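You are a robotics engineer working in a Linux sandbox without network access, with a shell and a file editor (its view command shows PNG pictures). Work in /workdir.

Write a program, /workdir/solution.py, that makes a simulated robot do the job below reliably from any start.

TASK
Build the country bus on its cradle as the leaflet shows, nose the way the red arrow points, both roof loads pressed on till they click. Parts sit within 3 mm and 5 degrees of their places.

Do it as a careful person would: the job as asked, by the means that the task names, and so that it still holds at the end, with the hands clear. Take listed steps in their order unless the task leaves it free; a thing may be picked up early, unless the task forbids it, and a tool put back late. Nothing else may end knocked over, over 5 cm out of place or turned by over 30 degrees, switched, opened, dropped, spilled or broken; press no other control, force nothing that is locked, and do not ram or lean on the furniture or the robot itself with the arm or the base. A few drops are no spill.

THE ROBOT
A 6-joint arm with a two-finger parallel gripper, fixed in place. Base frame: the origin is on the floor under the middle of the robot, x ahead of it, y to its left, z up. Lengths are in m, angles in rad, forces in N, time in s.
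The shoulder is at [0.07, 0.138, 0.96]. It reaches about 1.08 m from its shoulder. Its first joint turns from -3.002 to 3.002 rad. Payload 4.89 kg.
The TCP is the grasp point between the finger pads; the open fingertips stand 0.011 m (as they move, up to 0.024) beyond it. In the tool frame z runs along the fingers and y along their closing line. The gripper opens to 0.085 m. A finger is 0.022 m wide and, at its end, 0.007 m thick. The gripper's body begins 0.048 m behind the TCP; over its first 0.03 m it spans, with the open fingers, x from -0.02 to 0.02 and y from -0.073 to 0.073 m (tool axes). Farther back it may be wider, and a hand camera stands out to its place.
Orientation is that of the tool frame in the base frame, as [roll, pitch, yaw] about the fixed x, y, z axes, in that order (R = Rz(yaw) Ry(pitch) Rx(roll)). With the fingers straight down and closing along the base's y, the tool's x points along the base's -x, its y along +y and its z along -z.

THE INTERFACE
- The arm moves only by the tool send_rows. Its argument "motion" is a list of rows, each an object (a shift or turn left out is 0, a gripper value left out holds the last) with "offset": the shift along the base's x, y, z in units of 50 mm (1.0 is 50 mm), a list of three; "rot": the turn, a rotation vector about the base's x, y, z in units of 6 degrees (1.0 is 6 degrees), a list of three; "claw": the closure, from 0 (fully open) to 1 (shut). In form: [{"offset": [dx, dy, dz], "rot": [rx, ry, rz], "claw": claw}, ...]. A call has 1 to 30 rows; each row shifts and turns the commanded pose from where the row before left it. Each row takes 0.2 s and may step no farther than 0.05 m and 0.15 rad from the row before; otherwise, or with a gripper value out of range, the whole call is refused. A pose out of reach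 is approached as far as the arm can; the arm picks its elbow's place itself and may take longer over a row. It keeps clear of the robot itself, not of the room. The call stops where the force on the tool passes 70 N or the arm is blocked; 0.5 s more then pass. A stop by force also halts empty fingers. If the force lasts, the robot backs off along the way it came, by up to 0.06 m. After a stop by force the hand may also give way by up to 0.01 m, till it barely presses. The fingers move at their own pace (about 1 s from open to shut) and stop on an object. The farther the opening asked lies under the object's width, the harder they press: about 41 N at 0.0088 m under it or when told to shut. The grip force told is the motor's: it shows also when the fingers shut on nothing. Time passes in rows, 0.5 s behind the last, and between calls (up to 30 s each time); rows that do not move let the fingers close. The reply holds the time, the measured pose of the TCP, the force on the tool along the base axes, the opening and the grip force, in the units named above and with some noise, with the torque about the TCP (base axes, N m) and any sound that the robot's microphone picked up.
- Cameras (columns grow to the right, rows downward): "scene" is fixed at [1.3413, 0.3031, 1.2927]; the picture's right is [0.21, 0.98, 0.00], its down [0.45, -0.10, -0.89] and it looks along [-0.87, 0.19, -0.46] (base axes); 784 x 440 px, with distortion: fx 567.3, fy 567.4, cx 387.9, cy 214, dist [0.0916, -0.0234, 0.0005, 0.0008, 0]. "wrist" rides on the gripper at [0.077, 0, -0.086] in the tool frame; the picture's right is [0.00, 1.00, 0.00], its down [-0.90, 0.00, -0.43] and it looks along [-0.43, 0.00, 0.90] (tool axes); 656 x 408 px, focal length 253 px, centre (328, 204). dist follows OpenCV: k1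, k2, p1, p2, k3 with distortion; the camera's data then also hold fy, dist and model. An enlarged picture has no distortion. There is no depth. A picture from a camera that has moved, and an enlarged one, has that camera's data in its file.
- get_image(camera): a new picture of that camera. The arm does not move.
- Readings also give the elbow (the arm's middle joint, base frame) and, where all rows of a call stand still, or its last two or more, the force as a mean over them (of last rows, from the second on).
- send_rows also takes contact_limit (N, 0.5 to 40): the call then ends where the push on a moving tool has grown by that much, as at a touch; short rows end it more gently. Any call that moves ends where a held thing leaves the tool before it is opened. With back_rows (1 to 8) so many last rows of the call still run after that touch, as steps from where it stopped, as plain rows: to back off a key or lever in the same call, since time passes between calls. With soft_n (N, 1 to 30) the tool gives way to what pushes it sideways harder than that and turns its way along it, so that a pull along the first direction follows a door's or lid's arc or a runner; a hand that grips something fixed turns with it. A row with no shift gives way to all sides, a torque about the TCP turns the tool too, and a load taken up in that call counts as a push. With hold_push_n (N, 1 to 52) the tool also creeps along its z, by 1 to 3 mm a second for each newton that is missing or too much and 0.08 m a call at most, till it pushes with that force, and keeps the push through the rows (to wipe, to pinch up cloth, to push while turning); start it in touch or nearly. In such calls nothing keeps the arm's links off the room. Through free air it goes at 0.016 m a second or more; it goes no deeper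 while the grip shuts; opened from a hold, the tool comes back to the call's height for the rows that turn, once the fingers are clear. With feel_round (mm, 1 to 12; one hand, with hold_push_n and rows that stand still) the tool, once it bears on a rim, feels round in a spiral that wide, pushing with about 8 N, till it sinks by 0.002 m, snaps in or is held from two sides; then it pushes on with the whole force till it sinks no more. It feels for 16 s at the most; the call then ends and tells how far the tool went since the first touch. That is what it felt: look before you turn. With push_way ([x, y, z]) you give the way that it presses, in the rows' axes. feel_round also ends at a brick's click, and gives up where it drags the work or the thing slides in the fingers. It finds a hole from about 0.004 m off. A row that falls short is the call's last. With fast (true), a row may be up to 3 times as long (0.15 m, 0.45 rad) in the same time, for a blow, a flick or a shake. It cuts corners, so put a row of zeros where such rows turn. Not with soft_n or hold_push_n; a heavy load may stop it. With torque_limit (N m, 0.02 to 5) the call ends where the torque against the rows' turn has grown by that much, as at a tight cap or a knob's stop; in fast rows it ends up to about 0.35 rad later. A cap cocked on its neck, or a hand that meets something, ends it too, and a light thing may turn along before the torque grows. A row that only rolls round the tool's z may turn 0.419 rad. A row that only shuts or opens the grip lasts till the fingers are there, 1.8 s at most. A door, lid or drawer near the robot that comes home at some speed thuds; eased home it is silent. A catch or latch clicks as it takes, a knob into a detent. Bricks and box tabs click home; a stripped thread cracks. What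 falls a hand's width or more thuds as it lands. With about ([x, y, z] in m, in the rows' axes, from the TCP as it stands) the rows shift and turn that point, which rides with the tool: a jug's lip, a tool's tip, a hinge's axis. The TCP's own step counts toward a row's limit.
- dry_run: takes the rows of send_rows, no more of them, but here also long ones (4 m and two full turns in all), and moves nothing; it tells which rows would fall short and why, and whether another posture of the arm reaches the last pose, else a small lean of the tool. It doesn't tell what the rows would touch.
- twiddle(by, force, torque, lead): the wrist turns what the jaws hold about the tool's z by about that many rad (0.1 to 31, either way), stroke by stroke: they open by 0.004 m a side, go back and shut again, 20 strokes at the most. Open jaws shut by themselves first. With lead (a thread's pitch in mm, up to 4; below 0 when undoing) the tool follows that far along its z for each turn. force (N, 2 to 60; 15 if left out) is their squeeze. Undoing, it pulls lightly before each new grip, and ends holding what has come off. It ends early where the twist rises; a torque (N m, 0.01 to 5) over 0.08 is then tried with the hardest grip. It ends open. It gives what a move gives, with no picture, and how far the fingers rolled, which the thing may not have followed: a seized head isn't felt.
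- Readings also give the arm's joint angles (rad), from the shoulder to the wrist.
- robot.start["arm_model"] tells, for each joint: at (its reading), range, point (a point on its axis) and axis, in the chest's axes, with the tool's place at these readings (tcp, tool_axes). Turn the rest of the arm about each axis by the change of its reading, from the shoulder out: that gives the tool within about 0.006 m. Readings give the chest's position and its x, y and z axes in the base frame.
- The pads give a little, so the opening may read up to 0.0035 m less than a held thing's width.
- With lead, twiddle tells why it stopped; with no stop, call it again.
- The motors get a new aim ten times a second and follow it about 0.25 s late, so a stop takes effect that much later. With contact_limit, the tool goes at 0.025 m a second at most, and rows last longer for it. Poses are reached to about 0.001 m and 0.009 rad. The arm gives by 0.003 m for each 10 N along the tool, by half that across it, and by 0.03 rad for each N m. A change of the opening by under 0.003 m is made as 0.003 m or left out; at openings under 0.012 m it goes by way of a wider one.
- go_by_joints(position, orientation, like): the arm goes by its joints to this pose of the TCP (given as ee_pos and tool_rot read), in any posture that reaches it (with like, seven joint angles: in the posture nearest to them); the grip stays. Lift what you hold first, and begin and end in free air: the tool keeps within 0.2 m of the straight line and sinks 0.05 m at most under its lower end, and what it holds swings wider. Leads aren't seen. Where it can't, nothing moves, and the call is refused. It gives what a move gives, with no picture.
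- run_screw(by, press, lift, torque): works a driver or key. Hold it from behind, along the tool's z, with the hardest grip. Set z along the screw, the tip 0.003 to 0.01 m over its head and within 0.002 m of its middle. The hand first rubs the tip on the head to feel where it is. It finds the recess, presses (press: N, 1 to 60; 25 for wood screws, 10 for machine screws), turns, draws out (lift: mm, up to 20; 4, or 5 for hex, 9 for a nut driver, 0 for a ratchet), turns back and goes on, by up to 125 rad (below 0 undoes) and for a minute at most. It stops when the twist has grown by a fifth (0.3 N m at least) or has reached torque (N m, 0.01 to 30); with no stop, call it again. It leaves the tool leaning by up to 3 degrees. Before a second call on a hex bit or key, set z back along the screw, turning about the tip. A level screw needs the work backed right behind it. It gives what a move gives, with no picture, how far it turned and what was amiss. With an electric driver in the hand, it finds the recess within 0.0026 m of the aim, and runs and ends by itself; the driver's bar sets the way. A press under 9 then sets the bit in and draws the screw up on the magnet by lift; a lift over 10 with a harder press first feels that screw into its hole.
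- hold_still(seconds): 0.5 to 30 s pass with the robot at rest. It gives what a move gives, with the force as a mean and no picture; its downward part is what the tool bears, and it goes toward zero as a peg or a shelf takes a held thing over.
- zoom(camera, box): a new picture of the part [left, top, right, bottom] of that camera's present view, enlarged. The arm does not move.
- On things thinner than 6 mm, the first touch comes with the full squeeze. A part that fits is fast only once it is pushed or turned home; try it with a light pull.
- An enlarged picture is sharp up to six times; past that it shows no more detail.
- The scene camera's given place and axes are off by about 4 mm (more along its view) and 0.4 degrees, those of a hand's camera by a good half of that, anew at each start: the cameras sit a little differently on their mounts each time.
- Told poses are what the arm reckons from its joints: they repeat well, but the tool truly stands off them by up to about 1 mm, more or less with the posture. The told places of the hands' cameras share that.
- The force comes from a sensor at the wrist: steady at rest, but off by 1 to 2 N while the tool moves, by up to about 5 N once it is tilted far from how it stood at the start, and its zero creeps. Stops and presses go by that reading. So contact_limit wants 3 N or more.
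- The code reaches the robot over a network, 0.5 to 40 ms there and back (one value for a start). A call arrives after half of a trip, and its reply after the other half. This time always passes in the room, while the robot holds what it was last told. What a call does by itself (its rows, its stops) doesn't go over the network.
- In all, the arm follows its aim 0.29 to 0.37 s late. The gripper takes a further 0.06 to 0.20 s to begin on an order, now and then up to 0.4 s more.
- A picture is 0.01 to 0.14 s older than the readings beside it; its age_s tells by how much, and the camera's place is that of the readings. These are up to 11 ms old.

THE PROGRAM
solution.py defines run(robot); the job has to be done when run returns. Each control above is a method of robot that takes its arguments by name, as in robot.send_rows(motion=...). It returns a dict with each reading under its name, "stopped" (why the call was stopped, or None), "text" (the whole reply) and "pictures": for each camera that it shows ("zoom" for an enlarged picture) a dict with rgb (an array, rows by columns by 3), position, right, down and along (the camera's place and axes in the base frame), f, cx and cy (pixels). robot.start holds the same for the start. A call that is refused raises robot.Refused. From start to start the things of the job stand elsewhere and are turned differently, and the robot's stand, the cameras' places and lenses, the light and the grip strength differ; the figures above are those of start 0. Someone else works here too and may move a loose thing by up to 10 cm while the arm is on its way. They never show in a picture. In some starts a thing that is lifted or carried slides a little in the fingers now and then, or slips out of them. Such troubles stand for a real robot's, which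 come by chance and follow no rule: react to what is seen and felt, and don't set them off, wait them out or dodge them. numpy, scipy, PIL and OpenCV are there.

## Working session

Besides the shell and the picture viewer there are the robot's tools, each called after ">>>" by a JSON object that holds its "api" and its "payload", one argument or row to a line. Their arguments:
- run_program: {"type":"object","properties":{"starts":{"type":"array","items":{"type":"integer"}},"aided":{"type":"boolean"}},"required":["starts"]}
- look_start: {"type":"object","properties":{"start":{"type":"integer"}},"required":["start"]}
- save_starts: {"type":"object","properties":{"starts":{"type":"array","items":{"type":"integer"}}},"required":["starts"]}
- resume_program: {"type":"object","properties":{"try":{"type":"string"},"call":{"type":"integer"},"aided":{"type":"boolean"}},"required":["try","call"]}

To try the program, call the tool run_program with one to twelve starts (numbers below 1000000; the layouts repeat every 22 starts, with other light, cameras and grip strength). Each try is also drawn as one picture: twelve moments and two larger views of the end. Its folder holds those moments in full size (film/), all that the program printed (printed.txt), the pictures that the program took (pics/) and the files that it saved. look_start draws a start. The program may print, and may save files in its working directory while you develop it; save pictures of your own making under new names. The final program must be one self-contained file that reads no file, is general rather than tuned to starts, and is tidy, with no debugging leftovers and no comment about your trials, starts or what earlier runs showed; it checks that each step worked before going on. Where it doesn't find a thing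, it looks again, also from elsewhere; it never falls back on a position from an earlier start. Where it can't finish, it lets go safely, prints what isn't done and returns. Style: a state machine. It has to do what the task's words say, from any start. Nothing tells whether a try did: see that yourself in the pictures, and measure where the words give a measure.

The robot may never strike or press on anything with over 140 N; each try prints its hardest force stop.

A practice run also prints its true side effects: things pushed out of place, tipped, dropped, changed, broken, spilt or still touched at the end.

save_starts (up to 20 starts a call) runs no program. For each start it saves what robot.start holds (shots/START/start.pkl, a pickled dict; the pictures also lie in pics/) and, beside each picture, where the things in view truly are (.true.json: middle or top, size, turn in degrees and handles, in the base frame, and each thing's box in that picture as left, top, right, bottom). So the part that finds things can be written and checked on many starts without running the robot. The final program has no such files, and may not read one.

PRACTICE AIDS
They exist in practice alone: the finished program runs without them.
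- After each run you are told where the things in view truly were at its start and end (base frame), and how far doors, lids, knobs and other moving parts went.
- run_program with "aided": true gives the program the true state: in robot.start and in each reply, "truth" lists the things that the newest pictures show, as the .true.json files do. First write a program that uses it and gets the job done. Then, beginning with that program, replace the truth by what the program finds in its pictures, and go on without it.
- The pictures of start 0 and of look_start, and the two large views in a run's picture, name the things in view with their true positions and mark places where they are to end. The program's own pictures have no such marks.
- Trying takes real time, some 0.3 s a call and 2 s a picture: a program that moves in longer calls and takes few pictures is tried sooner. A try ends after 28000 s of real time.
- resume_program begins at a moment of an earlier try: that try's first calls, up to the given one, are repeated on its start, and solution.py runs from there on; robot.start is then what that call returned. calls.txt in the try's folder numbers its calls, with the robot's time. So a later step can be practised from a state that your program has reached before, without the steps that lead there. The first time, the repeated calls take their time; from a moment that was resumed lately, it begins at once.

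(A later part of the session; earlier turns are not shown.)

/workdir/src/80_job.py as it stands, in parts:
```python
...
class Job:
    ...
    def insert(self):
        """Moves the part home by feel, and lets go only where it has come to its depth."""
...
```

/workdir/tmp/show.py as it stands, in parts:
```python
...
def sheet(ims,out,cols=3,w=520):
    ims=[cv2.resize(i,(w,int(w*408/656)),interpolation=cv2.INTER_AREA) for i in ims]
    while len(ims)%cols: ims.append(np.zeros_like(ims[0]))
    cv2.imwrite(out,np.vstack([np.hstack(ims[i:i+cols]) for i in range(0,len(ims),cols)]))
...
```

```bash
cd /workdir && cat src/60_world.py src/70_eyes.py
```

```text
# ---------------------------------------------------------------- what is known of the table

WORK_AREA = np.array([0.58, 0.40])


class World:
    """The table, the bodies that have been recognised on it, and the clutter that has not."""

    def __init__(self, chain):
        self.chain, self.cradle, self.bodies = chain, None, []
        self.relief, self.ground = np.zeros((0, 3)), np.zeros((0, 3))
        self.headroom, self._clutter = 0.29, None
        self.built, self.lost = [], {}

    @property
    def table(self):
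        return self.cradle.T[2, 3]

    def add(self, body):
        self.bodies.append(body)
        self.account_for(body.cloud())

    def forget(self, body):
        """Drops a body that is not where it was, and notes where to begin looking for it."""
        self.bodies.remove(body)
        self.lost[body.kind] = body.middle()
        if body in self.built:
            self.built.remove(body)

    def loose(self):
        return [body for body in self.bodies if body.kind in KIT and body not in self.built]

    def lacks(self, kind):
        return sum(body.kind is kind for body in self.bodies) < kind.count

    def others(self, body):
        return [other for other in self.bodies if other is not body]

    def account_for(self, cloud):
        """Notes that a known thing has stood there, so that its place is table and not clutter."""
        self.ground = np.vstack([self.ground, cloud[::7]])
        self._clutter = None

    def add_relief(self, points):
        local = apply(inverse(self.cradle.T), points)
        self.relief = np.vstack([self.relief, points[(local[:, 2] > 12 * MM) & (np.abs(local[:, :2]) < 0.8).all(1)]])
        self._clutter = None

    def clutter(self):
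        """Columns of points under the relief that no known thing accounts for."""
        if self._clutter is None:
            strange = cKDTree(self.ground[:, :2]).query(self.relief[:, :2], distance_upper_bound=0.02)[0] > 18 * MM
            local = apply(inverse(self.cradle.T), self.relief[strange])
            self._clutter = apply(self.cradle.T, columns(local))
        return self._clutter

    def obstacles(self, without=None):
        """All but the given body. What has been built is measured well and gets a small margin."""
        clouds = [(body.cloud(), 1.0 * MM if body in self.built else 2 * MM) for body in self.others(without)]
        clouds.append((self.clutter(), 5 * MM))
        return Obstacles(self.chain, self.table + self.headroom, np.vstack([cloud for cloud, _ in clouds]),
                         np.concatenate([np.full(len(cloud), margin) for cloud, margin in clouds]))

    def in_work_area(self, place):
        return (np.abs(apply(inverse(self.cradle.T), place)[:2]) < WORK_AREA).all()

    def levels(self, place, radius, without=None):
        """The heights of the table and of the upward faces near the place."""
        heights = [self.table]
        for body in self.others(without):
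            skin = apply(body.T, body.model.skin[body.model.skin_normals @ body.T[2, :3] > 0.95])
            near = skin[np.linalg.norm((skin - place)[:, :2], axis=1) < radius, 2]
            for height in np.sort(near):
                if np.sum(np.abs(near - height) < MM) > 5 and np.abs(np.array(heights) - height).min() > 4 * MM:
                    heights.append(height)
        return heights

    def free_spots(self, body, count):
        """Places on the table, in easy reach, with room for the body and the hand."""
        outline = ConvexHull(self.ground[:, :2]).equations
        low, high = self.ground.min(0), self.ground.max(0)
        spots = np.array(list(itertools.product(np.arange(low[0], high[0], 0.015), np.arange(low[1], high[1], 0.015))))
        within_table = -(spots @ outline[:, :2].T + outline[:, 2]).max(1)
        room = cKDTree(self.obstacles(body).points[:, :2]).query(spots)[0] - body.model.radius
        away = np.linalg.norm(spots - self.chain.base[:2], axis=1)
        merit = (np.minimum(room, 0.09) + 0.3 * np.minimum(within_table - body.model.radius, 0.02)
                 - 0.5 * np.maximum(np.abs(away - 0.6) - 0.1, 0) - 0.05 * np.linalg.norm(spots - body.middle()[:2], axis=1))
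        merit[(room < -0.3 * body.model.radius) | (within_table < 0.5 * body.model.radius)] = -np.inf
        chosen = []
        while len(chosen) < count and np.isfinite(merit.max()):
            chosen.append(spots[np.argmax(merit)])
            merit[np.linalg.norm(spots - chosen[-1], axis=1) < 0.08] = -np.inf
        return chosen


def columns(points):
    """Fills the space under the points. A tall thing is taken to be as tall all along its length."""
    cell, half = 8 * MM, 101
    top, index = np.zeros((2 * half, 2 * half), np.float32), np.floor(points[:, :2] / cell).astype(int) + half
    voxels, counts = np.unique(np.c_[index, np.round(points[:, 2] / cell)].astype(int), axis=0, return_counts=True)
    np.maximum.at(top, tuple(voxels[counts >= 4, :2].T), voxels[counts >= 4, 2] * cell)
    labels, _ = ndimage.label(ndimage.binary_dilation(top > 0))
    area, tallest = np.bincount(labels[top > 0], minlength=labels.max() + 1), np.zeros(labels.max() + 1)
    np.maximum.at(tallest, labels, top)
    top[(area < np.where(tallest < 30 * MM, 16, 6))[labels]] = 0
    top = ndimage.grey_closing(top, 5)
    labels, count = ndimage.label(ndimage.binary_dilation(top > 0.09, iterations=2))
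    everywhere = np.argwhere(top >= 0)
    for label in range(1, count + 1):
        cells = np.argwhere((labels == label) & (top > 0.09))
        if len(cells) > 60:
            axes = np.linalg.svd(cells - cells.mean(0), full_matrices=False)[2].T
            along, across = (cells @ axes).T
            u, v = (everywhere @ axes).T
            covered = (u > along.min() - 1) & (u < along.max() + 1) & (v > across.min()) & (v < across.max())
            profile = [top[tuple(cells[np.abs(across - place) < 1].T)].max(initial=0) for place in v[covered]]
            np.maximum.at(top, tuple(everywhere[covered].T), profile)
    cells = np.argwhere(top > 0)
    heights = top[tuple(cells.T)]
    return np.vstack([np.c_[(cells + 0.5 - half) * cell, heights - drop][heights > drop] for drop in np.arange(0, 0.4, 0.025)])


# ---------------------------------------------------------------- looking

SURE, LIKELY, DOUBTFUL = 0.5, 0.36, 0.22
TABLE_HEIGHTS = np.arange(0.55, 0.95, 0.025)
SURVEY_STATIONS = [(0.36, -0.16), (0.03, -0.16), (-0.3, -0.16), (-0.3, 0.14), (0.03, 0.14), (0.36, 0.14)]
UPRIGHT = leeway(20 * MM, [0.05 * DEG, 0.05 * DEG, 5 * DEG])
IN_SEAT = leeway([0.7 * MM, 0.7 * MM, 0.25 * MM], 0.6 * DEG)
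ARM_ERROR = leeway(0.5 * MM, 0.06 * DEG)


def slants(R, slope, ways=(X, Y, -X, -Y)):
    """Directions of sight that go down at that slope, along the given ways in the axes R."""
    return [unit(slope * unit(R[:3, :3] @ way * [1, 1, 0]) - Z) for way in ways]


def best_of(bodies):
    return max(bodies, key=lambda body: body.quality, default=Body(CRADLE, np.eye(4)))


def cradle_in(picture, enlarge=None):
    """The likeliest cradle in a picture, at any table height."""
    found = []
    for place in leads(picture, CRADLE, 1 - explained(picture, ()), TABLE_HEIGHTS.mean())[:6]:
        if norm(place[:2]) < 1.3:
            closer = enlarge(picture, place[None], 1.5 * CRADLE.model.radius) if enlarge else picture
            found += recognise(closer, CRADLE, place, TABLE_HEIGHTS, (), UPRIGHT)
    return best_of(found)


class Eyes:
    """Takes the hand's camera where it is needed, and keeps the world's bodies true to its pictures."""

    def __init__(self, arm, world):
        self.arm, self.world, self.hunches = arm, world, []

    def look_at(self, target, distance, wanted=(-Z,), size=None, **options):
        arm, obstacles = self.arm, self.world.obstacles()
        T = viewpoint(obstacles, arm.T, arm.opening, target, distance, wanted, size or distance, **options)
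        arm.go(transit(obstacles, arm.T, T, arm.opening))
        return arm.picture()

    def locate_cradle(self):
        """Looks down from high up: where the fixed camera has the cradle, and else all round the robot."""
        arm, chain = self.arm, self.arm.chain
        high = chain.base[2] + 0.25
        arm.go([shifted(arm.T, Z * (high - arm.T[2, 3]))])
        for sweep in np.array([0, 50, 100, 150, -50, -100, -150]) * DEG:
            hint, places = cradle_in(arm.scene_picture()), [chain.base + 0.6 * turn(Z * sweep) @ X]
            for place in ([hint.middle()] if hint.quality > DOUBTFUL else []) + places:
                out = (place - chain.base) * [1, 1, 0]
                at = chain.base + unit(out) * np.clip(norm(out), 0.45, 0.7)
                arm.go(chain.arc(arm.T, pose(np.r_[at[:2], high], turn(Z * np.arctan2(out[1], out[0])) @ DOWN)))
                cradle = cradle_in(arm.picture(), arm.enlarge)
                if cradle.quality > LIKELY:
                    return cradle
        return None

    def calibrate(self, distance):
        """Measures the cradle, and the camera's place on the hand, from four sides."""
        cradle, pictures = self.world.cradle, []
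        for way in slants(cradle.T, 0.5):
            wide = self.look_at(cradle.middle(), distance, [way], 0.05)
            pictures.append(self.arm.enlarge(wide, cradle.cloud(), 15 * MM))
        for reach in (8 * MM, 2 * MM):
            fit(pictures, {cradle: UPRIGHT}, others=self.world.bodies, reach=reach, slip=leeway(0.3 * MM, 0.03 * DEG),
                mount=leeway(4 * MM, 0.3 * DEG))
        rivals = [cradle, Body(CRADLE, spun(CRADLE, cradle.T, np.pi))]
        for rival in rivals:
            rival.quality = quality(pictures, rival, self.world.others(cradle))
        cradle.T = best_of(rivals).T
        if best_of(rivals).quality < LIKELY:
            raise Trouble("the cradle is not clear in the pictures")

    def survey(self):
        """Maps the table round the cradle from pairs of pictures, and recognises what lies there."""
        arm, world = self.arm, self.world
        for station in SURVEY_STATIONS:
            first = self.look_at(apply(world.cradle.T, np.r_[station, 0]), 0.425, lengthwise=world.cradle.T[:3, 0])
            aside = arm.T[:3, :2] @ [20 * MM, 35 * MM] * [1, 1, 0]
            arm.go([max((shifted(arm.T, s * aside) for s in (-1, 1)), key=lambda T: arm.chain.solve(T)[1])])
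            second = arm.picture()
            world.add_relief(stereo_points(first, second, world.table))
            self.search(second, [RACK] + KIT)

    def search(self, wide, kinds, leaning=False):
        """Follows the picture's leads to the missing things of these kinds."""
        world, eye = self.world, wide.camera()[:3, 3]
        clutter = world.clutter()
        tall = cKDTree(clutter[clutter[:, 2] > world.table + 80 * MM])
        for kind in filter(world.lacks, kinds):
            places = [place for place in leads(wide, kind, 1 - explained(wide, world.bodies), world.table)
                      if world.in_work_area(place) and norm(place - eye) < 1.6 * (eye[2] - world.table)
                      and in_sight(wide, place + 0.7 * kind.model.radius * np.array([X, Y, -X, -Y]), ()).sum() > 2
                      and tall.query(np.linspace(eye, place, 60))[0].min() > 13 * MM]
            for place in places[:kind.count + 3]:
                picture = self.arm.enlarge(wide, place[None], 1.4 * kind.model.radius + 12 * MM)
                levels = world.levels(place, 15 * MM)
                body = best_of(recognise(picture, kind, place, levels, world.bodies))
                if leaning and body.quality < SURE:
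                    body = best_of([body] + recognise_leaning(picture, kind, place, levels[:2], world.bodies))
                if any(body.cuts(other) for other in world.bodies if other.kind is kind):
                    continue
                if body.quality > SURE:
                    world.add(body)
                elif body.quality > DOUBTFUL:
                    self.hunches.append(body)
                if not world.lacks(kind):
                    break

    def follow_hunches(self, kind):
        """Takes a close look at the likeliest of the doubtful sightings of that kind."""
        hunches = sorted((body for body in self.hunches if body.kind is kind), key=lambda body: -body.quality)
        self.hunches = [body for body in self.hunches if body.kind is not kind]
        for _ in range(3):
            hunches = [body for body in hunches if not any(body.cuts(other) for other in self.world.bodies
                                                           if other.kind is kind)]
            if hunches and self.world.lacks(kind):
                body = hunches[0]
                hunches = [other for other in hunches if norm(other.middle() - body.middle()) > 20 * MM]
                if self.inspect(body):
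                    self.world.add(body)

    def track_down(self, kind, everywhere):
        """Looks for the missing things of a kind: near where one was lost, and then all over."""
        world, views = self.world, []
        if kind in world.lost:
            place = np.r_[world.lost.pop(kind)[:2], world.table]
            views += [(place, 0.3, -Z)] + [(place, 0.3, way) for way in slants(world.cradle.T, 0.6, (Y, X, -X))]
        for way in [-Z] + slants(world.cradle.T, 0.5, (Y, X, -X)) if everywhere else ():
            views += [(apply(world.cradle.T, np.r_[station, 0]), 0.36, way) for station in SURVEY_STATIONS]
        self.follow_hunches(kind)
        for count, (place, distance, way) in enumerate(views):
            if world.lacks(kind):
                with contextlib.suppress(NoRoom):
                    self.search(self.look_at(place, distance, [way]), [kind], leaning=count > 0)
                    self.follow_hunches(kind)

    def inspect(self, body):
        """Takes a close look at a loose body and corrects its pose; tells whether it is there.

        A body that does not show well as lying flat gets a second look from another side.
        """
        kind, world, pictures = body.kind, self.world, []
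        others, rivals = world.others(body), [Body(kind, body.T)]
        wanted = slants(body.T, 0.7, kind.telling) if kind.telling else slants(world.cradle.T, 0.5)
        levels = world.levels(body.middle(), 15 * MM, body)
        for give, enough in ((ON_LEVEL, 0.62), (FREE, LIKELY)):
            wide = self.look_at(body.middle(), 0.17 + 0.8 * kind.model.radius, wanted, kind.model.radius + 10 * MM)
            pictures.append(self.arm.enlarge(wide, body.cloud(), 20 * MM))
            rivals += recognise(pictures[-1], kind, body.middle(), levels, others)
            if give is FREE and best_of(rivals).quality < SURE:
                rivals += recognise_leaning(pictures[-1], kind, body.middle(), levels[:2], others)
            for rival in rivals:
                fit(pictures, {rival: give}, others=others, reach=2 * MM if give is ON_LEVEL else 4 * MM)
                rival.quality = quality(pictures, rival, others)
            best = best_of(rivals)
            if best.quality > enough and (give is FREE or self.lies_flat(best, levels)):
                body.T, body.quality = best.T, best.quality
                self.recheck(wide, body)
                return True
            if colour_support(pictures, best, others)[0] < 0.35:
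                break
            across = wide.camera()[:3, 0]
            wanted = slants(np.eye(3), 0.6, (across, -across))
        return False

    @staticmethod
    def lies_flat(body, levels):
        """Whether the body is in one of its rests on one of the levels."""
        ups = np.array([rest[2, :3] @ body.kind.twins[:, :3, :3] for rest in body.kind.rests]).reshape(-1, 3)
        upright = (ups @ body.T[2, :3]).max() > np.cos((8 if len(body.kind.twins) >= ROUND else 2) * DEG)
        return upright and np.abs(np.array(levels) - body.cloud()[:, 2].min()).min() < 1.5 * MM

    def recheck(self, wide, known):
        """Forgets the loose bodies, other than the known one, that the picture shows to be gone."""
        world, eye = self.world, wide.camera()[:3, 3]
        clutter = cKDTree(world.clutter())
        for body in world.loose():
            if body is not known and norm(body.middle() - eye) < 0.4 \
                    and clutter.query(np.linspace(eye, body.middle(), 40))[0].min() > 15 * MM + body.model.radius / 2:
                colours, seen = colour_support([wide], body, world.bodies)
                if seen > 0.12 and colours < 0.3:
                    world.forget(body)

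    def register(self, pictures, without=None, give=IN_SEAT):
        """Sets the pictures' standpoints by the cradle; returns the built parts' poses as they show."""
        world = self.world
        copies = {body: Body(body.kind, body.T) for body in world.built[1:] if body is not without}
        rest = [body for body in world.bodies if body not in copies]
        fit(pictures, dict.fromkeys(copies.values(), give), [world.cradle], rest, 1.5 * MM, ARM_ERROR)
        return {body: copy.T for body, copy in copies.items()}

    def measure(self, body, give):
        """Fits a body at the cradle to a picture from where the arm stands.

        Returns that picture and the built parts' poses.
        """
        wide = self.arm.picture()
        picture = self.arm.enlarge(wide, body.cloud(), 15 * MM)
        built = self.register([wide, picture], body)
        fit([picture], {body: give}, others=self.world.bodies, reach=2 * MM)
        body.quality = quality([picture], body, self.world.bodies)
        return wide, built

    def measure_held(self, body):
        """The like for the body in the fingers, which may have slid or swung between them."""
        tool, others, expected = self.arm.T, self.world.others(body), body.T
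        wide, built = self.measure(body, leeway([2 * MM, 0.8 * MM, 2 * MM], np.array([0.5, 4, 0.5]) * DEG, tool))
        if body.quality > 0.72 and apart(body.kind, body.T, expected)[0] < 2 * MM:
            return built
        picture = self.arm.enlarge(wide, body.cloud(), 30 * MM)
        body.quality = quality([picture], body, others) + 0.04
        for swings, slides in (((0, -12, 12), (0, 5, 11)), ((-90, -65, -45, -28, 28, 45, 65, 90), (0, 8))):
            for swing, slide in itertools.product(swings, slides):
                moved = shifted(tool @ pose(R=turn(Y * swing * DEG)) @ inverse(tool) @ expected, -Z * slide * MM)
                rival = Body(body.kind, moved)
                fit([picture], {rival: leeway([5 * MM, 0.8 * MM, 5 * MM], np.array([1, 10, 1]) * DEG, tool)},
                    others=others, reach=4 * MM)
                rival.quality = quality([picture], rival, others)
                if rival.quality > body.quality:
                    body.T, body.quality = rival.T, rival.quality
            if body.quality > LIKELY:
                break
        return built

    def look_over_bus(self):
        """The built parts' poses and how well their colours show, from three sides."""
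        world, pictures = self.world, []
        middle = apply(world.cradle.T, 70 * MM * Z)
        side = Y * np.sign(world.cradle.T[:3, 1] @ (middle - self.arm.chain.base))
        for way in slants(world.cradle.T, 1.0, (side + X, side, side - X)):
            wide = self.look_at(middle, 0.27, [way], 0.14)
            pictures.append(self.arm.enlarge(wide, np.vstack([body.cloud() for body in world.built]), 5 * MM))
        poses = self.register(pictures, give=leeway(1.5 * MM, 2 * DEG))
        return {body: (T, *colour_support(pictures, Body(body.kind, T), world.others(body))) for body, T in poses.items()}
```

```bash
cd /workdir && cat src/80_job.py
```

```text
# ---------------------------------------------------------------- the leaflet

@dataclass
class Step:
    """A part's seat in its support's frame (mm), and the way out of it to where the part is free (mm)."""
    kind: Kind
    support: Kind
    at: tuple
    standoff: np.ndarray
    wants_click: bool = False
    body: Body = None
    tries: int = 0


def leaflet():
    return [Step(CHASSIS, CRADLE, (0, 0, 26), 9 * Z),
            Step(WHEEL_SET, CHASSIS, (-68, 0, 10), 44 * Z),
            Step(WHEEL_SET, CHASSIS, (85, 0, 10), 44 * Z),
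            Step(BUMPER, CHASSIS, (115, 0, 11.7), 21 * X),
            Step(BONNET, CHASSIS, (87.4, 0, 30.8), 10 * Z),
            Step(BODY, CHASSIS, (-31, 0, 30.8), 10 * Z),
            Step(BENCH, BODY, (-42, 0, 9.4), 24 * Z),
            Step(BENCH, BODY, (0, 0, 9.4), 24 * Z),
            Step(BENCH, BODY, (42, 0, 9.4), 24 * Z),
            Step(TAIL_BOARD, BODY, (-79, 0, 9.4), 24 * Z),
            Step(WINDSCREEN, BODY, (79, 0, 9.4), 24 * Z),
            Step(SPARE_WHEEL, TAIL_BOARD, (-12, 0, 28.1), -21 * X),
            Step(ROOF, BODY, (0, 0, 72), 9 * Z),
            Step(SACK, ROOF, (-40, 0, 11.5), 13 * Z, wants_click=True),
            Step(CHURN, ROOF, (30, 0, 11.5), 13 * Z, wants_click=True)]


# ---------------------------------------------------------------- the job

MOST_TRIES, MOST_TROUBLES = 20, 80
SQUEEZE, PLAY, TOUCH = 10 * MM, 0.5 * MM, 5.0


@dataclass
class Hold:
    """What is in the fingers and where it is to go."""
    in_hand: np.ndarray
    width: float
    goal: Stance
    target: np.ndarray
    to_seat: bool
    fumbles: int = 0

    def tool(self, shift=np.zeros(3)):
        """The tool's pose that has the part at its target, or that far off it."""
        return shifted(self.target, shift) @ inverse(self.in_hand)


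class Job:
    """The state machine. Each state is a method that does one thing, checks it and returns the next state.

        locate > survey > find > plan > pick > carry > align > insert > release > (press) > verify > find ...
        ... find > review > finish

    A part that can't go to its seat in one grip is carried to the table, and find takes it up again.
    Any trouble leads to recover.
    """

    def __init__(self, robot):
        self.robot, self.arm, self.steps = robot, Arm(robot), leaflet()
        self.world = self.eyes = self.step = self.body = self.leg = self.hold = None
        self.troubles = 0

    def run(self):
        state = self.locate
        while state:
            try:
                state = state()
            except (Trouble, self.robot.Refused) as trouble:
                print(f"{state.__name__}: {trouble}")
                self.troubles += 1
                state = self.recover if self.troubles < MOST_TROUBLES else self.finish

    # -------- what the states share

    def undone(self):
        return [step for step in self.steps if step.body is None or step.body not in self.world.built]

    def support(self, step):
        return next(body for body in self.world.bodies if body.kind is step.support)

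    def seat(self, step):
        """The pose in which the leaflet has the step's part."""
        below = next((other for other in self.steps if other.kind is step.support), None)
        return (self.seat(below) if below else self.world.cradle.T) @ pose(np.array(step.at) * MM)

    def standoff(self, step):
        return self.world.cradle.T[:3, :3] @ step.standoff * MM

    def seated(self, step, T):
        distance, angle = apart(step.kind, T, self.seat(step))
        return distance < 2.4 * MM and angle < 4 * DEG

    def holds(self):
        return self.hold is not None and self.arm.opening > max(self.hold.width - 0.7 * SQUEEZE, 1.5 * MM)

    def check_hold(self):
        if not self.holds():
            raise Trouble(f"the {self.body.kind.name} has left the fingers")

    def stops(self, grips):
        """Stances on free parts of the table, where the body can be left and taken anew."""
        kind, world, stops = self.body.kind, self.world, []
        for rank, spot in enumerate(world.free_spots(self.body, 3)):
            obstacles = world.obstacles(self.body).near(np.r_[spot, 0])
            for T in resting_poses(kind, spot, world.table, 30 * DEG):
                stops.append(Stance(grips, T, obstacles, 5 * MM * Z, 0.2 * rank + kind.wobble(T)))
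        return stops

    # -------- getting to know the table

    def locate(self):
        """Finds the cradle, which gives the table's height and the middle of the work."""
        self.world = World(self.arm.chain)
        self.eyes = Eyes(self.arm, self.world)
        self.world.cradle = self.eyes.locate_cradle()
        if self.world.cradle is None:
            print("The cradle is nowhere to be seen.")
            return self.finish
        self.world.add(self.world.cradle)
        self.eyes.calibrate(0.46)
        return self.survey

    def survey(self):
        """Maps the table from high up; after that the arm may come down among the things."""
        self.eyes.survey()
        self.world.headroom = 0.0
        for kind in [RACK] + KIT:
            self.eyes.follow_hunches(kind)
        self.eyes.calibrate(0.24)
        self.world.built.append(self.world.cradle)
        return self.find

    # -------- one part

    def find(self):
        """Picks the leaflet's next step and takes a close look at a part for it."""
        world = self.world
        if not self.undone():
            return self.review
        self.step = step = self.undone()[0]
        step.tries += 1
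        if step.tries > MOST_TRIES:
            return self.finish
        for kind in list(world.lost):
            self.eyes.track_down(kind, everywhere=False)
        if world.lacks(step.kind):
            self.eyes.track_down(step.kind, everywhere=True)
        loose = [body for body in world.loose() if body.kind is step.kind]
        if not loose:
            print(f"The {step.kind.name} is nowhere to be seen.")
            return self.finish
        self.body = min(loose, key=lambda body: norm(body.middle() - self.seat(step)[:3, 3]))
        if not self.eyes.inspect(self.body):
            world.forget(self.body)
        if world.lost:
            return self.find
        if self.seated(step, self.body.T):
            return self.press if step.wants_click else self.accept
        return self.plan

    def plan(self):
        """Chooses a grip that serves all the way to the seat, or else the first leg of a way by the table."""
        body, seat, standoff = self.body, self.seat(self.step), self.standoff(self.step)
        grips, obstacles = Grips.of(body.kind), self.world.obstacles(body)
        off = body.middle() - apply(seat, body.model.centre)
        half_in = norm(np.cross(off, unit(standoff))) < 4 * MM and norm(off) < norm(standoff)
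        start = Stance(grips, body.T, obstacles.near(body.middle()), standoff - off if half_in else np.zeros(3))
        goal = Stance(grips, seat, obstacles.near(seat[:3, 3]), standoff)
        cost, self.leg = best_route(grips, start, [], goal)
        if cost > REGRASP_COST + 2:
            cost, self.leg = best_route(grips, start, self.stops(grips), goal)
        return self.pick if self.leg else self.make_room

    def make_room(self):
        """Plans to move a loose part that hems in the wanted one to a free spot."""
        wanted, tree = self.body, cKDTree(self.body.cloud())
        gaps = {body: tree.query(body.cloud())[0].min() for body in self.world.loose() if body is not wanted}
        for self.body in sorted(gaps, key=gaps.get):
            if gaps[self.body] < 40 * MM and self.eyes.inspect(self.body):
                grips = Grips.of(self.body.kind)
                start = Stance(grips, self.body.T, self.world.obstacles(self.body).near(self.body.middle()))
                for stop in sorted(self.stops(grips), key=lambda s: s.cost + (s.best + start.best + grips.costs).min())[:8]:
                    self.leg = best_route(grips, start, [], stop)[1]
                    if self.leg:
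                        return self.pick
        raise Trouble(f"there is no way to take the {wanted.kind.name}")

    def pick(self):
        """Goes over the part, makes sure that it still lies there, and grips it."""
        arm, world, body = self.arm, self.world, self.body
        start, grip, goal = self.leg
        (tool, opening), width, planned = start.tool(grip), start.grips.widths[grip], body.T
        over = hover(world.obstacles(), tool, way_out(tool), opening)
        arm.go(transit(world.obstacles(), arm.T, over, max(opening, arm.opening)), opening=opening)
        wide = arm.picture()
        picture = arm.enlarge(wide, body.cloud(), 12 * MM)
        now = Body(body.kind, planned)
        fit([picture], {now: ON_LEVEL}, others=world.others(body), reach=2 * MM)
        distance, angle = apart(body.kind, now.T, planned)
        if distance > 3 * MM or angle > 5 * DEG or quality([picture], now, world.others(body)) < 0.5 * body.quality:
            raise Trouble(f"the {body.kind.name} is not where it was")
        self.eyes.recheck(wide, body)
        if world.lost:
            return self.find
        body.T, tool = now.T, now.T @ inverse(planned) @ tool
        if not arm.feel(tool, TOUCH) and norm(arm.T[:3, 3] - tool[:3, 3]) > 2 * MM:
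            raise Trouble(f"the fingers met something on their way to the {body.kind.name}")
        arm.set_opening(width - SQUEEZE)
        if not max(width - 4 * MM, 2 * MM) < arm.opening < width + 2.5 * MM:
            arm.set_opening(opening)
            raise Trouble(f"the fingers did not close on the {body.kind.name}")
        in_hand = inverse(arm.T) @ body.T
        to_seat = body.kind is self.step.kind and self.seated(self.step, goal.T)
        self.hold = Hold(in_hand, width, goal, goal.tool(grip)[0] @ in_hand, to_seat)
        arm.go([shifted(arm.T, start.standoff if start.standoff.any() else 12 * MM * Z)], pace=5 * MM)
        return self.carry

    def carry(self):
        """Takes the part to a pose just clear of its goal."""
        arm, hold, obstacles = self.arm, self.hold, self.world.obstacles(self.body)
        self.check_hold()
        load, standoff = Solid(apply(hold.in_hand, self.body.model.corners), ""), hold.goal.standoff
        over = hover(obstacles, hold.tool(standoff + 6 * MM * unit(standoff)), Z, hold.width, load)
        arm.go(transit(obstacles, arm.T, over, hold.width, load), pace=0.03)
        return self.align

    def align(self):
        """Measures the part in the hand against its goal, and lines it up at the standoff."""
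        arm, body, hold = self.arm, self.body, self.hold
        for _ in range(6):
            self.check_hold()
            body.T = arm.T @ hold.in_hand
            built = self.eyes.measure_held(body)
            if body.quality < DOUBTFUL:
                raise Trouble(f"the {body.kind.name} does not show in the fingers")
            hold.in_hand, hold.target = inverse(arm.T) @ body.T, body.kind.twin_near(hold.goal.T, body.T)
            support = self.support(self.step)
            if hold.to_seat and support in built:
                drift = (apply(built[support] @ inverse(support.T), hold.target[:3, 3]) - hold.target[:3, 3]) * [1, 1, 0]
                hold.target = shifted(hold.target, unit(drift) * max(0.0, norm(drift) - PLAY))
            if not arm.chain.reaches(hold.tool()) or hold.goal.obstacles.gap(hold.tool(), hold.width) < -MM:
                return self.divert
            distance, angle = apart(body.kind, shifted(hold.target, hold.goal.standoff), body.T)
            if distance < MM and angle < 1.2 * DEG:
                return self.insert
            ready = hold.tool(hold.goal.standoff)
            above = shifted(ready, Z * max(0.0, arm.T[2, 3] - ready[2, 3]))
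            aside = angle > 5 * DEG or norm((ready - arm.T)[:2, 3]) > 8 * MM
            if not arm.feel(above if aside else ready, TOUCH):
                raise Trouble(f"the {body.kind.name} was held up on its way down")
        raise Trouble(f"the {body.kind.name} can't be lined up")

    def insert(self):
        """Moves the part home by feel, and lets go only where it has come to its depth."""
        arm, body, hold = self.arm, self.body, self.hold
        out = unit(hold.goal.standoff)
        allowed = 4 * MM if self.step.wants_click or not hold.to_seat else 1.2 * MM
        arm.clicked()
        for limit in (TOUCH, 2 * TOUCH):
            arm.feel(hold.tool(-out * (2 * MM if out[2] > 0.5 else 0.8 * MM)), limit, 2.5 * MM)
            body.T = arm.T @ hold.in_hand
            if not self.holds() or (body.T - hold.target)[:3, 3] @ out < allowed:
                return self.release
        arm.follow([hold.tool(hold.goal.standoff)], 5 * MM)
        raise Trouble(f"the {body.kind.name} does not go in")

    def release(self):
        """Opens the fingers as far as there is room and takes the hand clear."""
        arm, hold, obstacles = self.arm, self.hold, self.world.obstacles(self.body)
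        openings = openings_for(hold.width)
        opening = next((o for o in openings if obstacles.gap(arm.T, o) > 0.5 * MM), openings[-1])
        self.hold, way = None, way_out(arm.T)
        arm.set_opening(opening)
        arm.go([hover(self.world.obstacles(), shifted(arm.T, 30 * MM * way), way, opening)], pace=0.012)
        if not hold.to_seat:
            return self.find
        self.step.wants_click &= not arm.clicked()
        return self.verify

    def verify(self):
        """Looks whether the part sits in its seat; one that doesn't is taken as loose again."""
        self.eyes.measure(self.body, leeway(1.5 * MM, 2 * DEG))
        if self.body.quality < DOUBTFUL or not self.seated(self.step, self.body.T):
            return self.find
        return self.press if self.step.wants_click else self.accept

    def press(self):
        """Pushes a roof load down with the closed fingertips, harder each time, till it clicks."""
        arm, body, obstacles = self.arm, self.body, self.world.obstacles()
        top = np.r_[body.middle()[:2], body.cloud()[:, 2].max()]
        tool = fingertips_on(self.world.obstacles(body), arm.T, top)
        arm.go(transit(obstacles, arm.T, shifted(tool, 15 * MM * Z), arm.opening), opening=0.0)
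        arm.set_opening(0.0)
        arm.clicked()
        for limit in (15, 28, 40):
            arm.feel(shifted(tool, -25 * MM * Z), limit, 2.5 * MM)
            if arm.clicked():
                self.step.wants_click = False
                break
        else:
            arm.send([{}] * 15, hold_push_n=52)
            self.step.wants_click = not arm.clicked()
        arm.go([shifted(tool, 30 * MM * Z)], pace=0.012)
        if self.step.wants_click:
            raise Trouble(f"the {body.kind.name} has not clicked")
        return self.verify

    def accept(self):
        """Counts the part as built."""
        self.step.body, self.body.T = self.body, self.seat(self.step)
        self.world.built.append(self.body)
        print(f"The {self.body.kind.name} is in place.")
        return self.find

    # -------- trouble, and the end

    def recover(self):
        """Gets the hand clear and goes on from what it holds."""
        arm, hold = self.arm, self.hold
        if not self.world.built:
            return self.locate
        if self.holds():
            hold.fumbles += 1
            arm.follow([shifted(arm.T, 15 * MM * Z)], 5 * MM)
            return self.carry if hold.fumbles < 3 else self.divert if hold.fumbles < 6 else self.lower
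        self.hold = None
        if hold is not None:
            self.body.T = arm.T @ hold.in_hand
            self.world.forget(self.body)
        arm.follow([shifted(arm.T, 40 * MM * way_out(arm.T))], 0.01)
        return self.find

    def divert(self):
        """Chooses a place on the table for a part that can't go to its goal as it is held."""
        hold = self.hold
        stops = self.stops(Grips.as_held(self.body.kind, hold.in_hand, hold.width))
        stop = min(stops, key=lambda stop: stop.settle(0) + stop.cost, default=None)
        if stop is None or np.isinf(stop.best[0]):
            return self.lower
        hold.goal, hold.target, hold.to_seat = stop, stop.tool(0)[0] @ hold.in_hand, False
        hold.fumbles += 1
        return self.carry if hold.fumbles < 8 else self.lower

    def lower(self):
        """As a last resort, lets the part down as it is held, over a free spot, till it touches."""
        arm, hold, world = self.arm, self.hold, self.world
        load = Solid(apply(hold.in_hand, self.body.model.corners), "")
        for spot in world.free_spots(self.body, 3):
            with contextlib.suppress(NoRoom):
                low = pose(np.r_[spot, world.table], arm.T[:3, :3])
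                over = hover(world.obstacles(self.body), low, Z, hold.width, load)
                arm.follow(transit(world.obstacles(self.body), arm.T, over, hold.width, load), 0.03)
                break
        arm.feel(shifted(arm.T, Z * (world.table - arm.T[2, 3])), TOUCH)
        self.body.T, hold.to_seat = arm.T @ hold.in_hand, False
        return self.release

    def review(self):
        """Looks the bus over; a part that is out of its seat is taken as loose again."""
        shown = self.eyes.look_over_bus()
        for step in self.steps:
            if step.body in shown:
                T, colours, seen = shown[step.body]
                if seen > 0.1 and (colours < 0.3 or not self.seated(step, T)):
                    step.body.T = T
                    self.world.built.remove(step.body)
        return self.find if self.undone() else self.finish

    def finish(self):
        """Lets go of anything that is still held, takes the hand clear and tells how the job stands."""
        with contextlib.suppress(Trouble, self.robot.Refused):
            if self.holds():
                self.lower()()
            self.arm.follow([shifted(self.arm.T, 60 * MM * Z)])
        undone = [step.kind.name for step in self.undone()]
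        print("Not done: " + ", ".join(undone) if undone else "The bus is built.")


def run(robot):
    Job(robot).run()
```

```bash
cd /workdir && ls runs/ && ls runs/014_start16 runs/014_start16/pics | head -30; ls runs/014_start16/ov | grep -i bench | head -80; cat tmp/show.py; cat tmp/emu.py; cat tmp/lib.py
```

```text
002_start1
004_start8
005_start3
006_start20
006_start3
007_start13
008_start5
009_start1
010_start45
011_start12
011_start19
012_start14
012_start16
012_start18
012_start2
012_start21
012_start28
012_start4
012_start7
013_start21
014_start1
014_start16
014_start19
014_start3
runs/014_start16:
calls.txt
film
film.png
ov
pics
printed.txt
solution.py

runs/014_start16/pics:
000_scene.json
000_scene.png
000_wrist.json
000_wrist.png
002_scene.json
002_scene.png
005_wrist.json
005_wrist.png
006_zoom.json
006_zoom.png
007_zoom.json
007_zoom.png
008_zoom.json
008_zoom.png
009_zoom.json
009_zoom.png
013_wrist.json
013_wrist.png
014_zoom.json
014_zoom.png
0289_insp_bench.jpg
0298_held_bench.jpg
0302_held_bench.jpg
0306_held_bench.jpg
0310_held_bench.jpg
0317_held_bench.jpg
0321_held_bench.jpg
0328_held_bench.jpg
0332_held_bench.jpg
0339_held_bench.jpg
0342_held_bench.jpg
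0349_held_bench.jpg
0352_held_bench.jpg
0363_insp_bench.jpg
0373_held_bench.jpg
0377_held_bench.jpg
0381_held_bench.jpg
0385_held_bench.jpg
0389_held_bench.jpg
0393_held_bench.jpg
0398_held_bench.jpg
0402_held_bench.jpg
0406_held_bench.jpg
0409_held_bench.jpg
0413_held_bench.jpg
0420_held_bench.jpg
0423_held_bench.jpg
0430_held_bench.jpg
0435_held_bench.jpg
0444_insp_bench.jpg
0453_held_bench.jpg
0457_held_bench.jpg
0462_ver_bench.jpg
0465_insp_bench.jpg
0479_insp_bench.jpg
0488_held_bench.jpg
0491_held_bench.jpg
0497_insp_bench.jpg
0507_held_bench.jpg
0510_held_bench.jpg
0513_held_bench.jpg
0519_insp_bench.jpg
0533_insp_bench.jpg
0542_held_bench.jpg
0545_held_bench.jpg
0551_insp_bench.jpg
0566_insp_bench.jpg
0575_held_bench.jpg
0578_held_bench.jpg
0581_held_bench.jpg
0587_insp_bench.jpg
0597_held_bench.jpg
0601_held_bench.jpg
0605_held_bench.jpg
0611_ver_bench.jpg
0614_insp_bench.jpg
0618_insp_bench.jpg
0622_insp_bench.jpg
0626_insp_bench.jpg
0630_insp_bench.jpg
0634_insp_bench.jpg
0638_insp_bench.jpg
0642_insp_bench.jpg
0646_insp_bench.jpg
0650_insp_bench.jpg
0654_insp_bench.jpg
0658_insp_bench.jpg
0662_insp_bench.jpg
0666_insp_bench.jpg
0670_insp_bench.jpg
0674_insp_bench.jpg
0678_insp_bench.jpg
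0682_insp_bench.jpg
0686_insp_bench.jpg
0690_insp_bench.jpg
import pickle,sys,cv2,numpy as np
def sheet(ims,out,cols=3,w=520):
    ims=[cv2.resize(i,(w,int(w*408/656)),interpolation=cv2.INTER_AREA) for i in ims]
    while len(ims)%cols: ims.append(np.zeros_like(ims[0]))
    cv2.imwrite(out,np.vstack([np.hstack(ims[i:i+cols]) for i in range(0,len(ims),cols)]))
if __name__=='__main__':
    S=pickle.load(open(sys.argv[1]+'/x.pkl','rb'))
    ims=[]
    for k,p in enumerate(S):
        if any(n in p['tag'][0] for n in sys.argv[2].split(',')):
            im=(255*(p['rgb'][:,:,::-1]/255.)**0.75).astype(np.uint8).copy(); cv2.putText(im,str(k),(5,25),0,0.9,(0,255,255),2); ims.append(im)
    sheet(ims[:int(sys.argv[3])],'tmp/a.png')
exec(open('/workdir/tmp/lib.py').read())
from show import sheet
RUNS=sorted(glob.glob('runs/01[12]_start*'))
G=pickle.load(open('tmp/gt.pkl','rb')); K={k.name:k for k in KIT+[RACK,CRADLE]}
def load(run):
    D=pickle.load(open(run+'/x.pkl','rb')); mount=G[run][0].copy(); shots=[]
    for d in D[1:]:
        s=Shot(mount,[Body(HandShape.at(d['opening']),d['T'])]); s.T=d['T']; s.wide=Picture(d['wide'],s); s.raw=d['wide']; s.big=None
        if d['tiles']:
            t=[]
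            for b,p in d['tiles']:
                w=d['wide']['rgb'][int(b[1]):int(b[3]),int(b[0]):int(b[2])]
                t.append((p['rgb']*(w.reshape(-1,3).mean(0)/p['rgb'].reshape(-1,3).mean(0))).clip(0,255).astype(np.uint8))
            s.big=np.vstack([np.hstack(t[:3]),np.hstack(t[3:])])
        shots.append(s)
    return D,shots,[Body(K[n],T) for n,T in G[run][1]]
def ezoom(s,place,half):
    px,z=s.wide.project(place); h=max(half*s.wide.f/z,34)*3; w=h*1.3
    l,t=int(max(0,px[0]*3-w)),int(max(0,px[1]*3-h)); r,b=int(min(1968,px[0]*3+w)),int(min(816,px[1]*3+h))
    p=Picture(dict(s.raw,rgb=s.big[t:b,l:r],f=760.,cx=984.-l,cy=612.-t),s); p.grey=s.wide.grey; return p
def overlay(pic,bodies,others=(),flip=False):
    im=(255*(pic.rgb[:,:,::-1]/255.)**0.75).astype(np.uint8).copy()
    for b in bodies:
        m=Match(pic,b,others,MM)
        if not m.count: continue
        for u,f in zip(pic.project(m.points)[0]-0.5,m.found()): cv2.circle(im,tuple(int(round(a*8)) for a in u),7,(0,255,0) if f>0.4 else (0,0,255),-1,cv2.LINE_AA,3)
    return im[::-1,::-1].copy() if flip else im
import glob,sys,os,pickle,json,time
os.chdir('/workdir'); sys.path.insert(0,'/workdir/tmp')
for _f in sorted(glob.glob('/workdir/src/[0-9]*.py')): exec(compile(open(_f).read(),_f,'exec'))
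np.set_printoptions(precision=3,suppress=True,linewidth=200)
NAMES={'bus chassis':CHASSIS,'wheel set':WHEEL_SET,'bus bumper':BUMPER,'bus bonnet':BONNET,'bus body':BODY,'bus bench':BENCH,'windscreen panel':WINDSCREEN,'tail board':TAIL_BOARD,'spare wheel':SPARE_WHEEL,'bus roof':ROOF,'toy milk churn':CHURN,'toy coffee sack':SACK}
```

```bash
cd /workdir && grep -n -i -A0 -e 'held q' -e 'plan bench' -e TROUBLE runs/014_start16/printed.txt | sed -n 10,70p | cut -c1-170
```

```text
33:[ 231.7 #191]   held q 0.63 [-0.12  0.72 -0.65  0.07  0.23 -0.13] slip [ 0.42  0.24 -0.08] cpu 0.4
34:[ 234.7 #195]   held q 0.61 [-0.4   1.04  0.1   0.08  1.91 -0.17] slip [ 0.28  0.24 -0.21] cpu 0.4
35:[ 236.4 #199]   held q 0.53 [-0.34  0.95  0.34  0.03  2.29 -0.11] slip [ 0.25  0.21 -0.18] cpu 0.4
--
42:[ 272.0 #219]   held q 0.74 [-0.    0.06 -0.44 -0.04 -0.23 -0.35] slip [ 0.13  0.49 -0.06] cpu 0.5
43:[ 274.4 #223]   held q 0.75 [ 0.17 -0.48 -0.39 -0.09 -0.   -0.41] slip [0.07 0.43 0.2 ] cpu 0.5
--
52:[ 306.0 #240] carry TROUBLE the arm stopped: stopped in row 12: the held thing left the tool; the commanded pose is now the measured one
--
65:[ 359.8 #277]   held q 0.69 [-0.47 -0.27  0.07  0.13 -0.06  0.11] slip [-0.02  0.3   0.02] cpu 0.8
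66:[ 363.5 #281]   held q 0.68 [-0.29 -0.33 -0.01  0.25 -0.05 -0.03] slip [-0.09  0.39 -0.04] cpu 0.8
--
72:[ 372.3 #289] plan bench -> pick cpu 0.3 w6 c0.2+0.0+0.0 lean 0>0 open 20 seat=True
--
74:[ 386.8 #298]   held q 0.82 [ 0.65  0.81 -0.72  0.34  0.08 -0.04] slip [ 0.12 -0.29 -0.58] cpu 0.2
75:[ 389.0 #302]   held q 0.81 [ 0.5   0.83 -0.43  0.3  -0.96 -0.55] slip [ 0.11 -0.61 -0.52] cpu 0.5
76:[ 390.8 #306]   held q 0.76 [ 0.36  0.96 -1.73  0.28 -5.81 -0.61] slip [ 0.2  -0.39 -0.43] cpu 0.6
77:[ 392.6 #310]   held q 0.79 [-0.58  0.99 -1.51  0.02 -6.89 -0.63] slip [ 0.05 -0.1  -0.6 ] cpu 0.5
--
80:[ 399.6 #313] insert TROUBLE the bench does not go in
--
83:[ 402.9 #317]   held q 0.77 [-0.17  0.88 -1.82  0.01 -6.04 -0.66] slip [ 0.37 -0.02 -0.58] cpu 0.3
84:[ 405.0 #321]   held q 0.78 [-0.29  0.69 -1.54  0.01 -7.   -0.72] slip [ 0.05 -0.11 -0.57] cpu 0.5
--
87:[ 411.8 #324] insert TROUBLE the bench does not go in
--
90:[ 415.1 #328]   held q 0.80 [ 0.03  1.   -1.92  0.04 -6.18 -0.65] slip [ 0.33 -0.13 -0.55] cpu 0.3
91:[ 417.3 #332]   held q 0.78 [-0.35  1.16 -1.71 -0.04 -6.84 -0.59] slip [ 0.09 -0.24 -0.58] cpu 0.5
--
94:[ 424.2 #335] insert TROUBLE the bench does not go in
--
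98:[ 430.1 #339]   held q 0.81 [-0.33  1.04 -1.96 -0.13 -6.14 -0.72] slip [ 0.16 -0.41 -0.24] cpu 0.1
99:[ 432.1 #342]   held q 0.79 [-0.24  1.08 -2.34 -0.06 -6.39 -0.7 ] slip [ 0.23 -0.33 -0.05] cpu 0.1
--
102:[ 435.8 #345] insert TROUBLE the bench does not go in
--
106:[ 439.6 #349]   held q 0.82 [-0.07  1.11 -1.78 -0.07 -6.22 -0.81] slip [ 0.23 -0.34 -0.07] cpu 0.1
107:[ 441.6 #352]   held q 0.80 [ 0.04  1.03 -2.05 -0.07 -5.96 -0.74] slip [ 0.24 -0.35 -0.07] cpu 0.1
--
110:[ 445.3 #355] insert TROUBLE the bench does not go in
--
117:[ 456.3 #363] plan bench -> pick cpu 0.1 w6 c0.2+0.0+0.0 lean 0>0 open 20 seat=True
--
119:[ 468.2 #373]   held q 0.80 [ 0.81  1.33 -0.1  -0.    0.18 -0.44] slip [ 0.11 -0.38 -0.67] cpu 0.5
120:[ 470.6 #377]   held q 0.81 [ 0.85  1.16 -0.45 -0.28 -0.75 -0.76] slip [ 0.18 -0.52 -0.51] cpu 0.5
121:[ 472.4 #381]   held q 0.76 [ 0.42  1.38 -1.27 -0.42 -5.09 -0.77] slip [-0.02 -0.49 -0.6 ] cpu 0.5
122:[ 474.2 #385]   held q 0.78 [-0.12  1.33 -1.53 -0.6  -6.59 -0.89] slip [ 0.24 -0.1  -0.57] cpu 0.5
123:[ 476.1 #389]   held q 0.67 [ -8.03   0.99  -2.78   0.09 -22.18  -1.08] slip [ 0.35 -0.11 -0.6 ] cpu 0.5
124:[ 478.3 #393]   held q 0.79 [-0.2   1.26 -1.64 -0.57 -6.49 -0.44] slip [ 0.2  -0.34 -0.57] cpu 0.5
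125:[ 480.5 #394] align TROUBLE the bench can't be lined up
--
128:[ 483.8 #398]   held q 0.79 [ 0.11  1.32 -1.68 -0.56 -5.81 -0.66] slip [ 0.16 -0.3  -0.65] cpu 0.3
129:[ 485.9 #402]   held q 0.68 [ -8.07   1.32  -2.69  -0.04 -22.42  -0.95] slip [ 0.23 -0.02 -0.49] cpu 0.5
130:[ 488.2 #406]   held q 0.80 [-11.46   1.04  -3.72  -0.2  -27.98  -0.71] slip [ 0.06 -0.34 -0.45] cpu 0.4
131:[ 489.9 #409]   held q 0.73 [-11.5    0.94  -3.63  -0.24 -28.04  -0.74] slip [ 0.25 -0.32 -0.29] cpu 0.2
132:[ 491.4 #413]   held q 0.78 [-11.42   1.04  -3.51  -0.26 -28.2   -0.76] slip [ 0.16 -0.24 -0.12] cpu 0.4
--
135:[ 497.0 #416] insert TROUBLE the bench does not go in
--
138:[ 500.3 #420]   held q 0.77 [-11.35   0.96  -3.42  -0.33 -28.    -0.8 ] slip [ 0.03 -0.08 -0.2 ] cpu 0.2
139:[ 502.4 #423]   held q 0.78 [-11.42   0.89  -3.51  -0.37 -27.98  -0.82] slip [ 0.4  -0.24 -0.43] cpu 0.2
```

```bash
cd /workdir && cat > tmp/sh.py <<'E'
import sys,cv2,glob
sys.path.insert(0,'/workdir/tmp')
from show import sheet
d=sys.argv[1]; ims=[]
for n in sys.argv[2].split(','):
    f=sorted(glob.glob(f'{d}/ov/{int(n):04d}_*'))[0]; im=cv2.imread(f); cv2.putText(im,n,(5,25),0,0.9,(0,255,255),2); ims.append(im)
sheet(ims,'/workdir/tmp/a.png',int(sys.argv[3]) if len(sys.argv)>3 else 3,int(sys.argv[4]) if len(sys.argv)>4 else 520)
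E
python3 tmp/sh.py runs/014_start16 298,302,306,310,389,406 2 656
```

```text
(no output)
```

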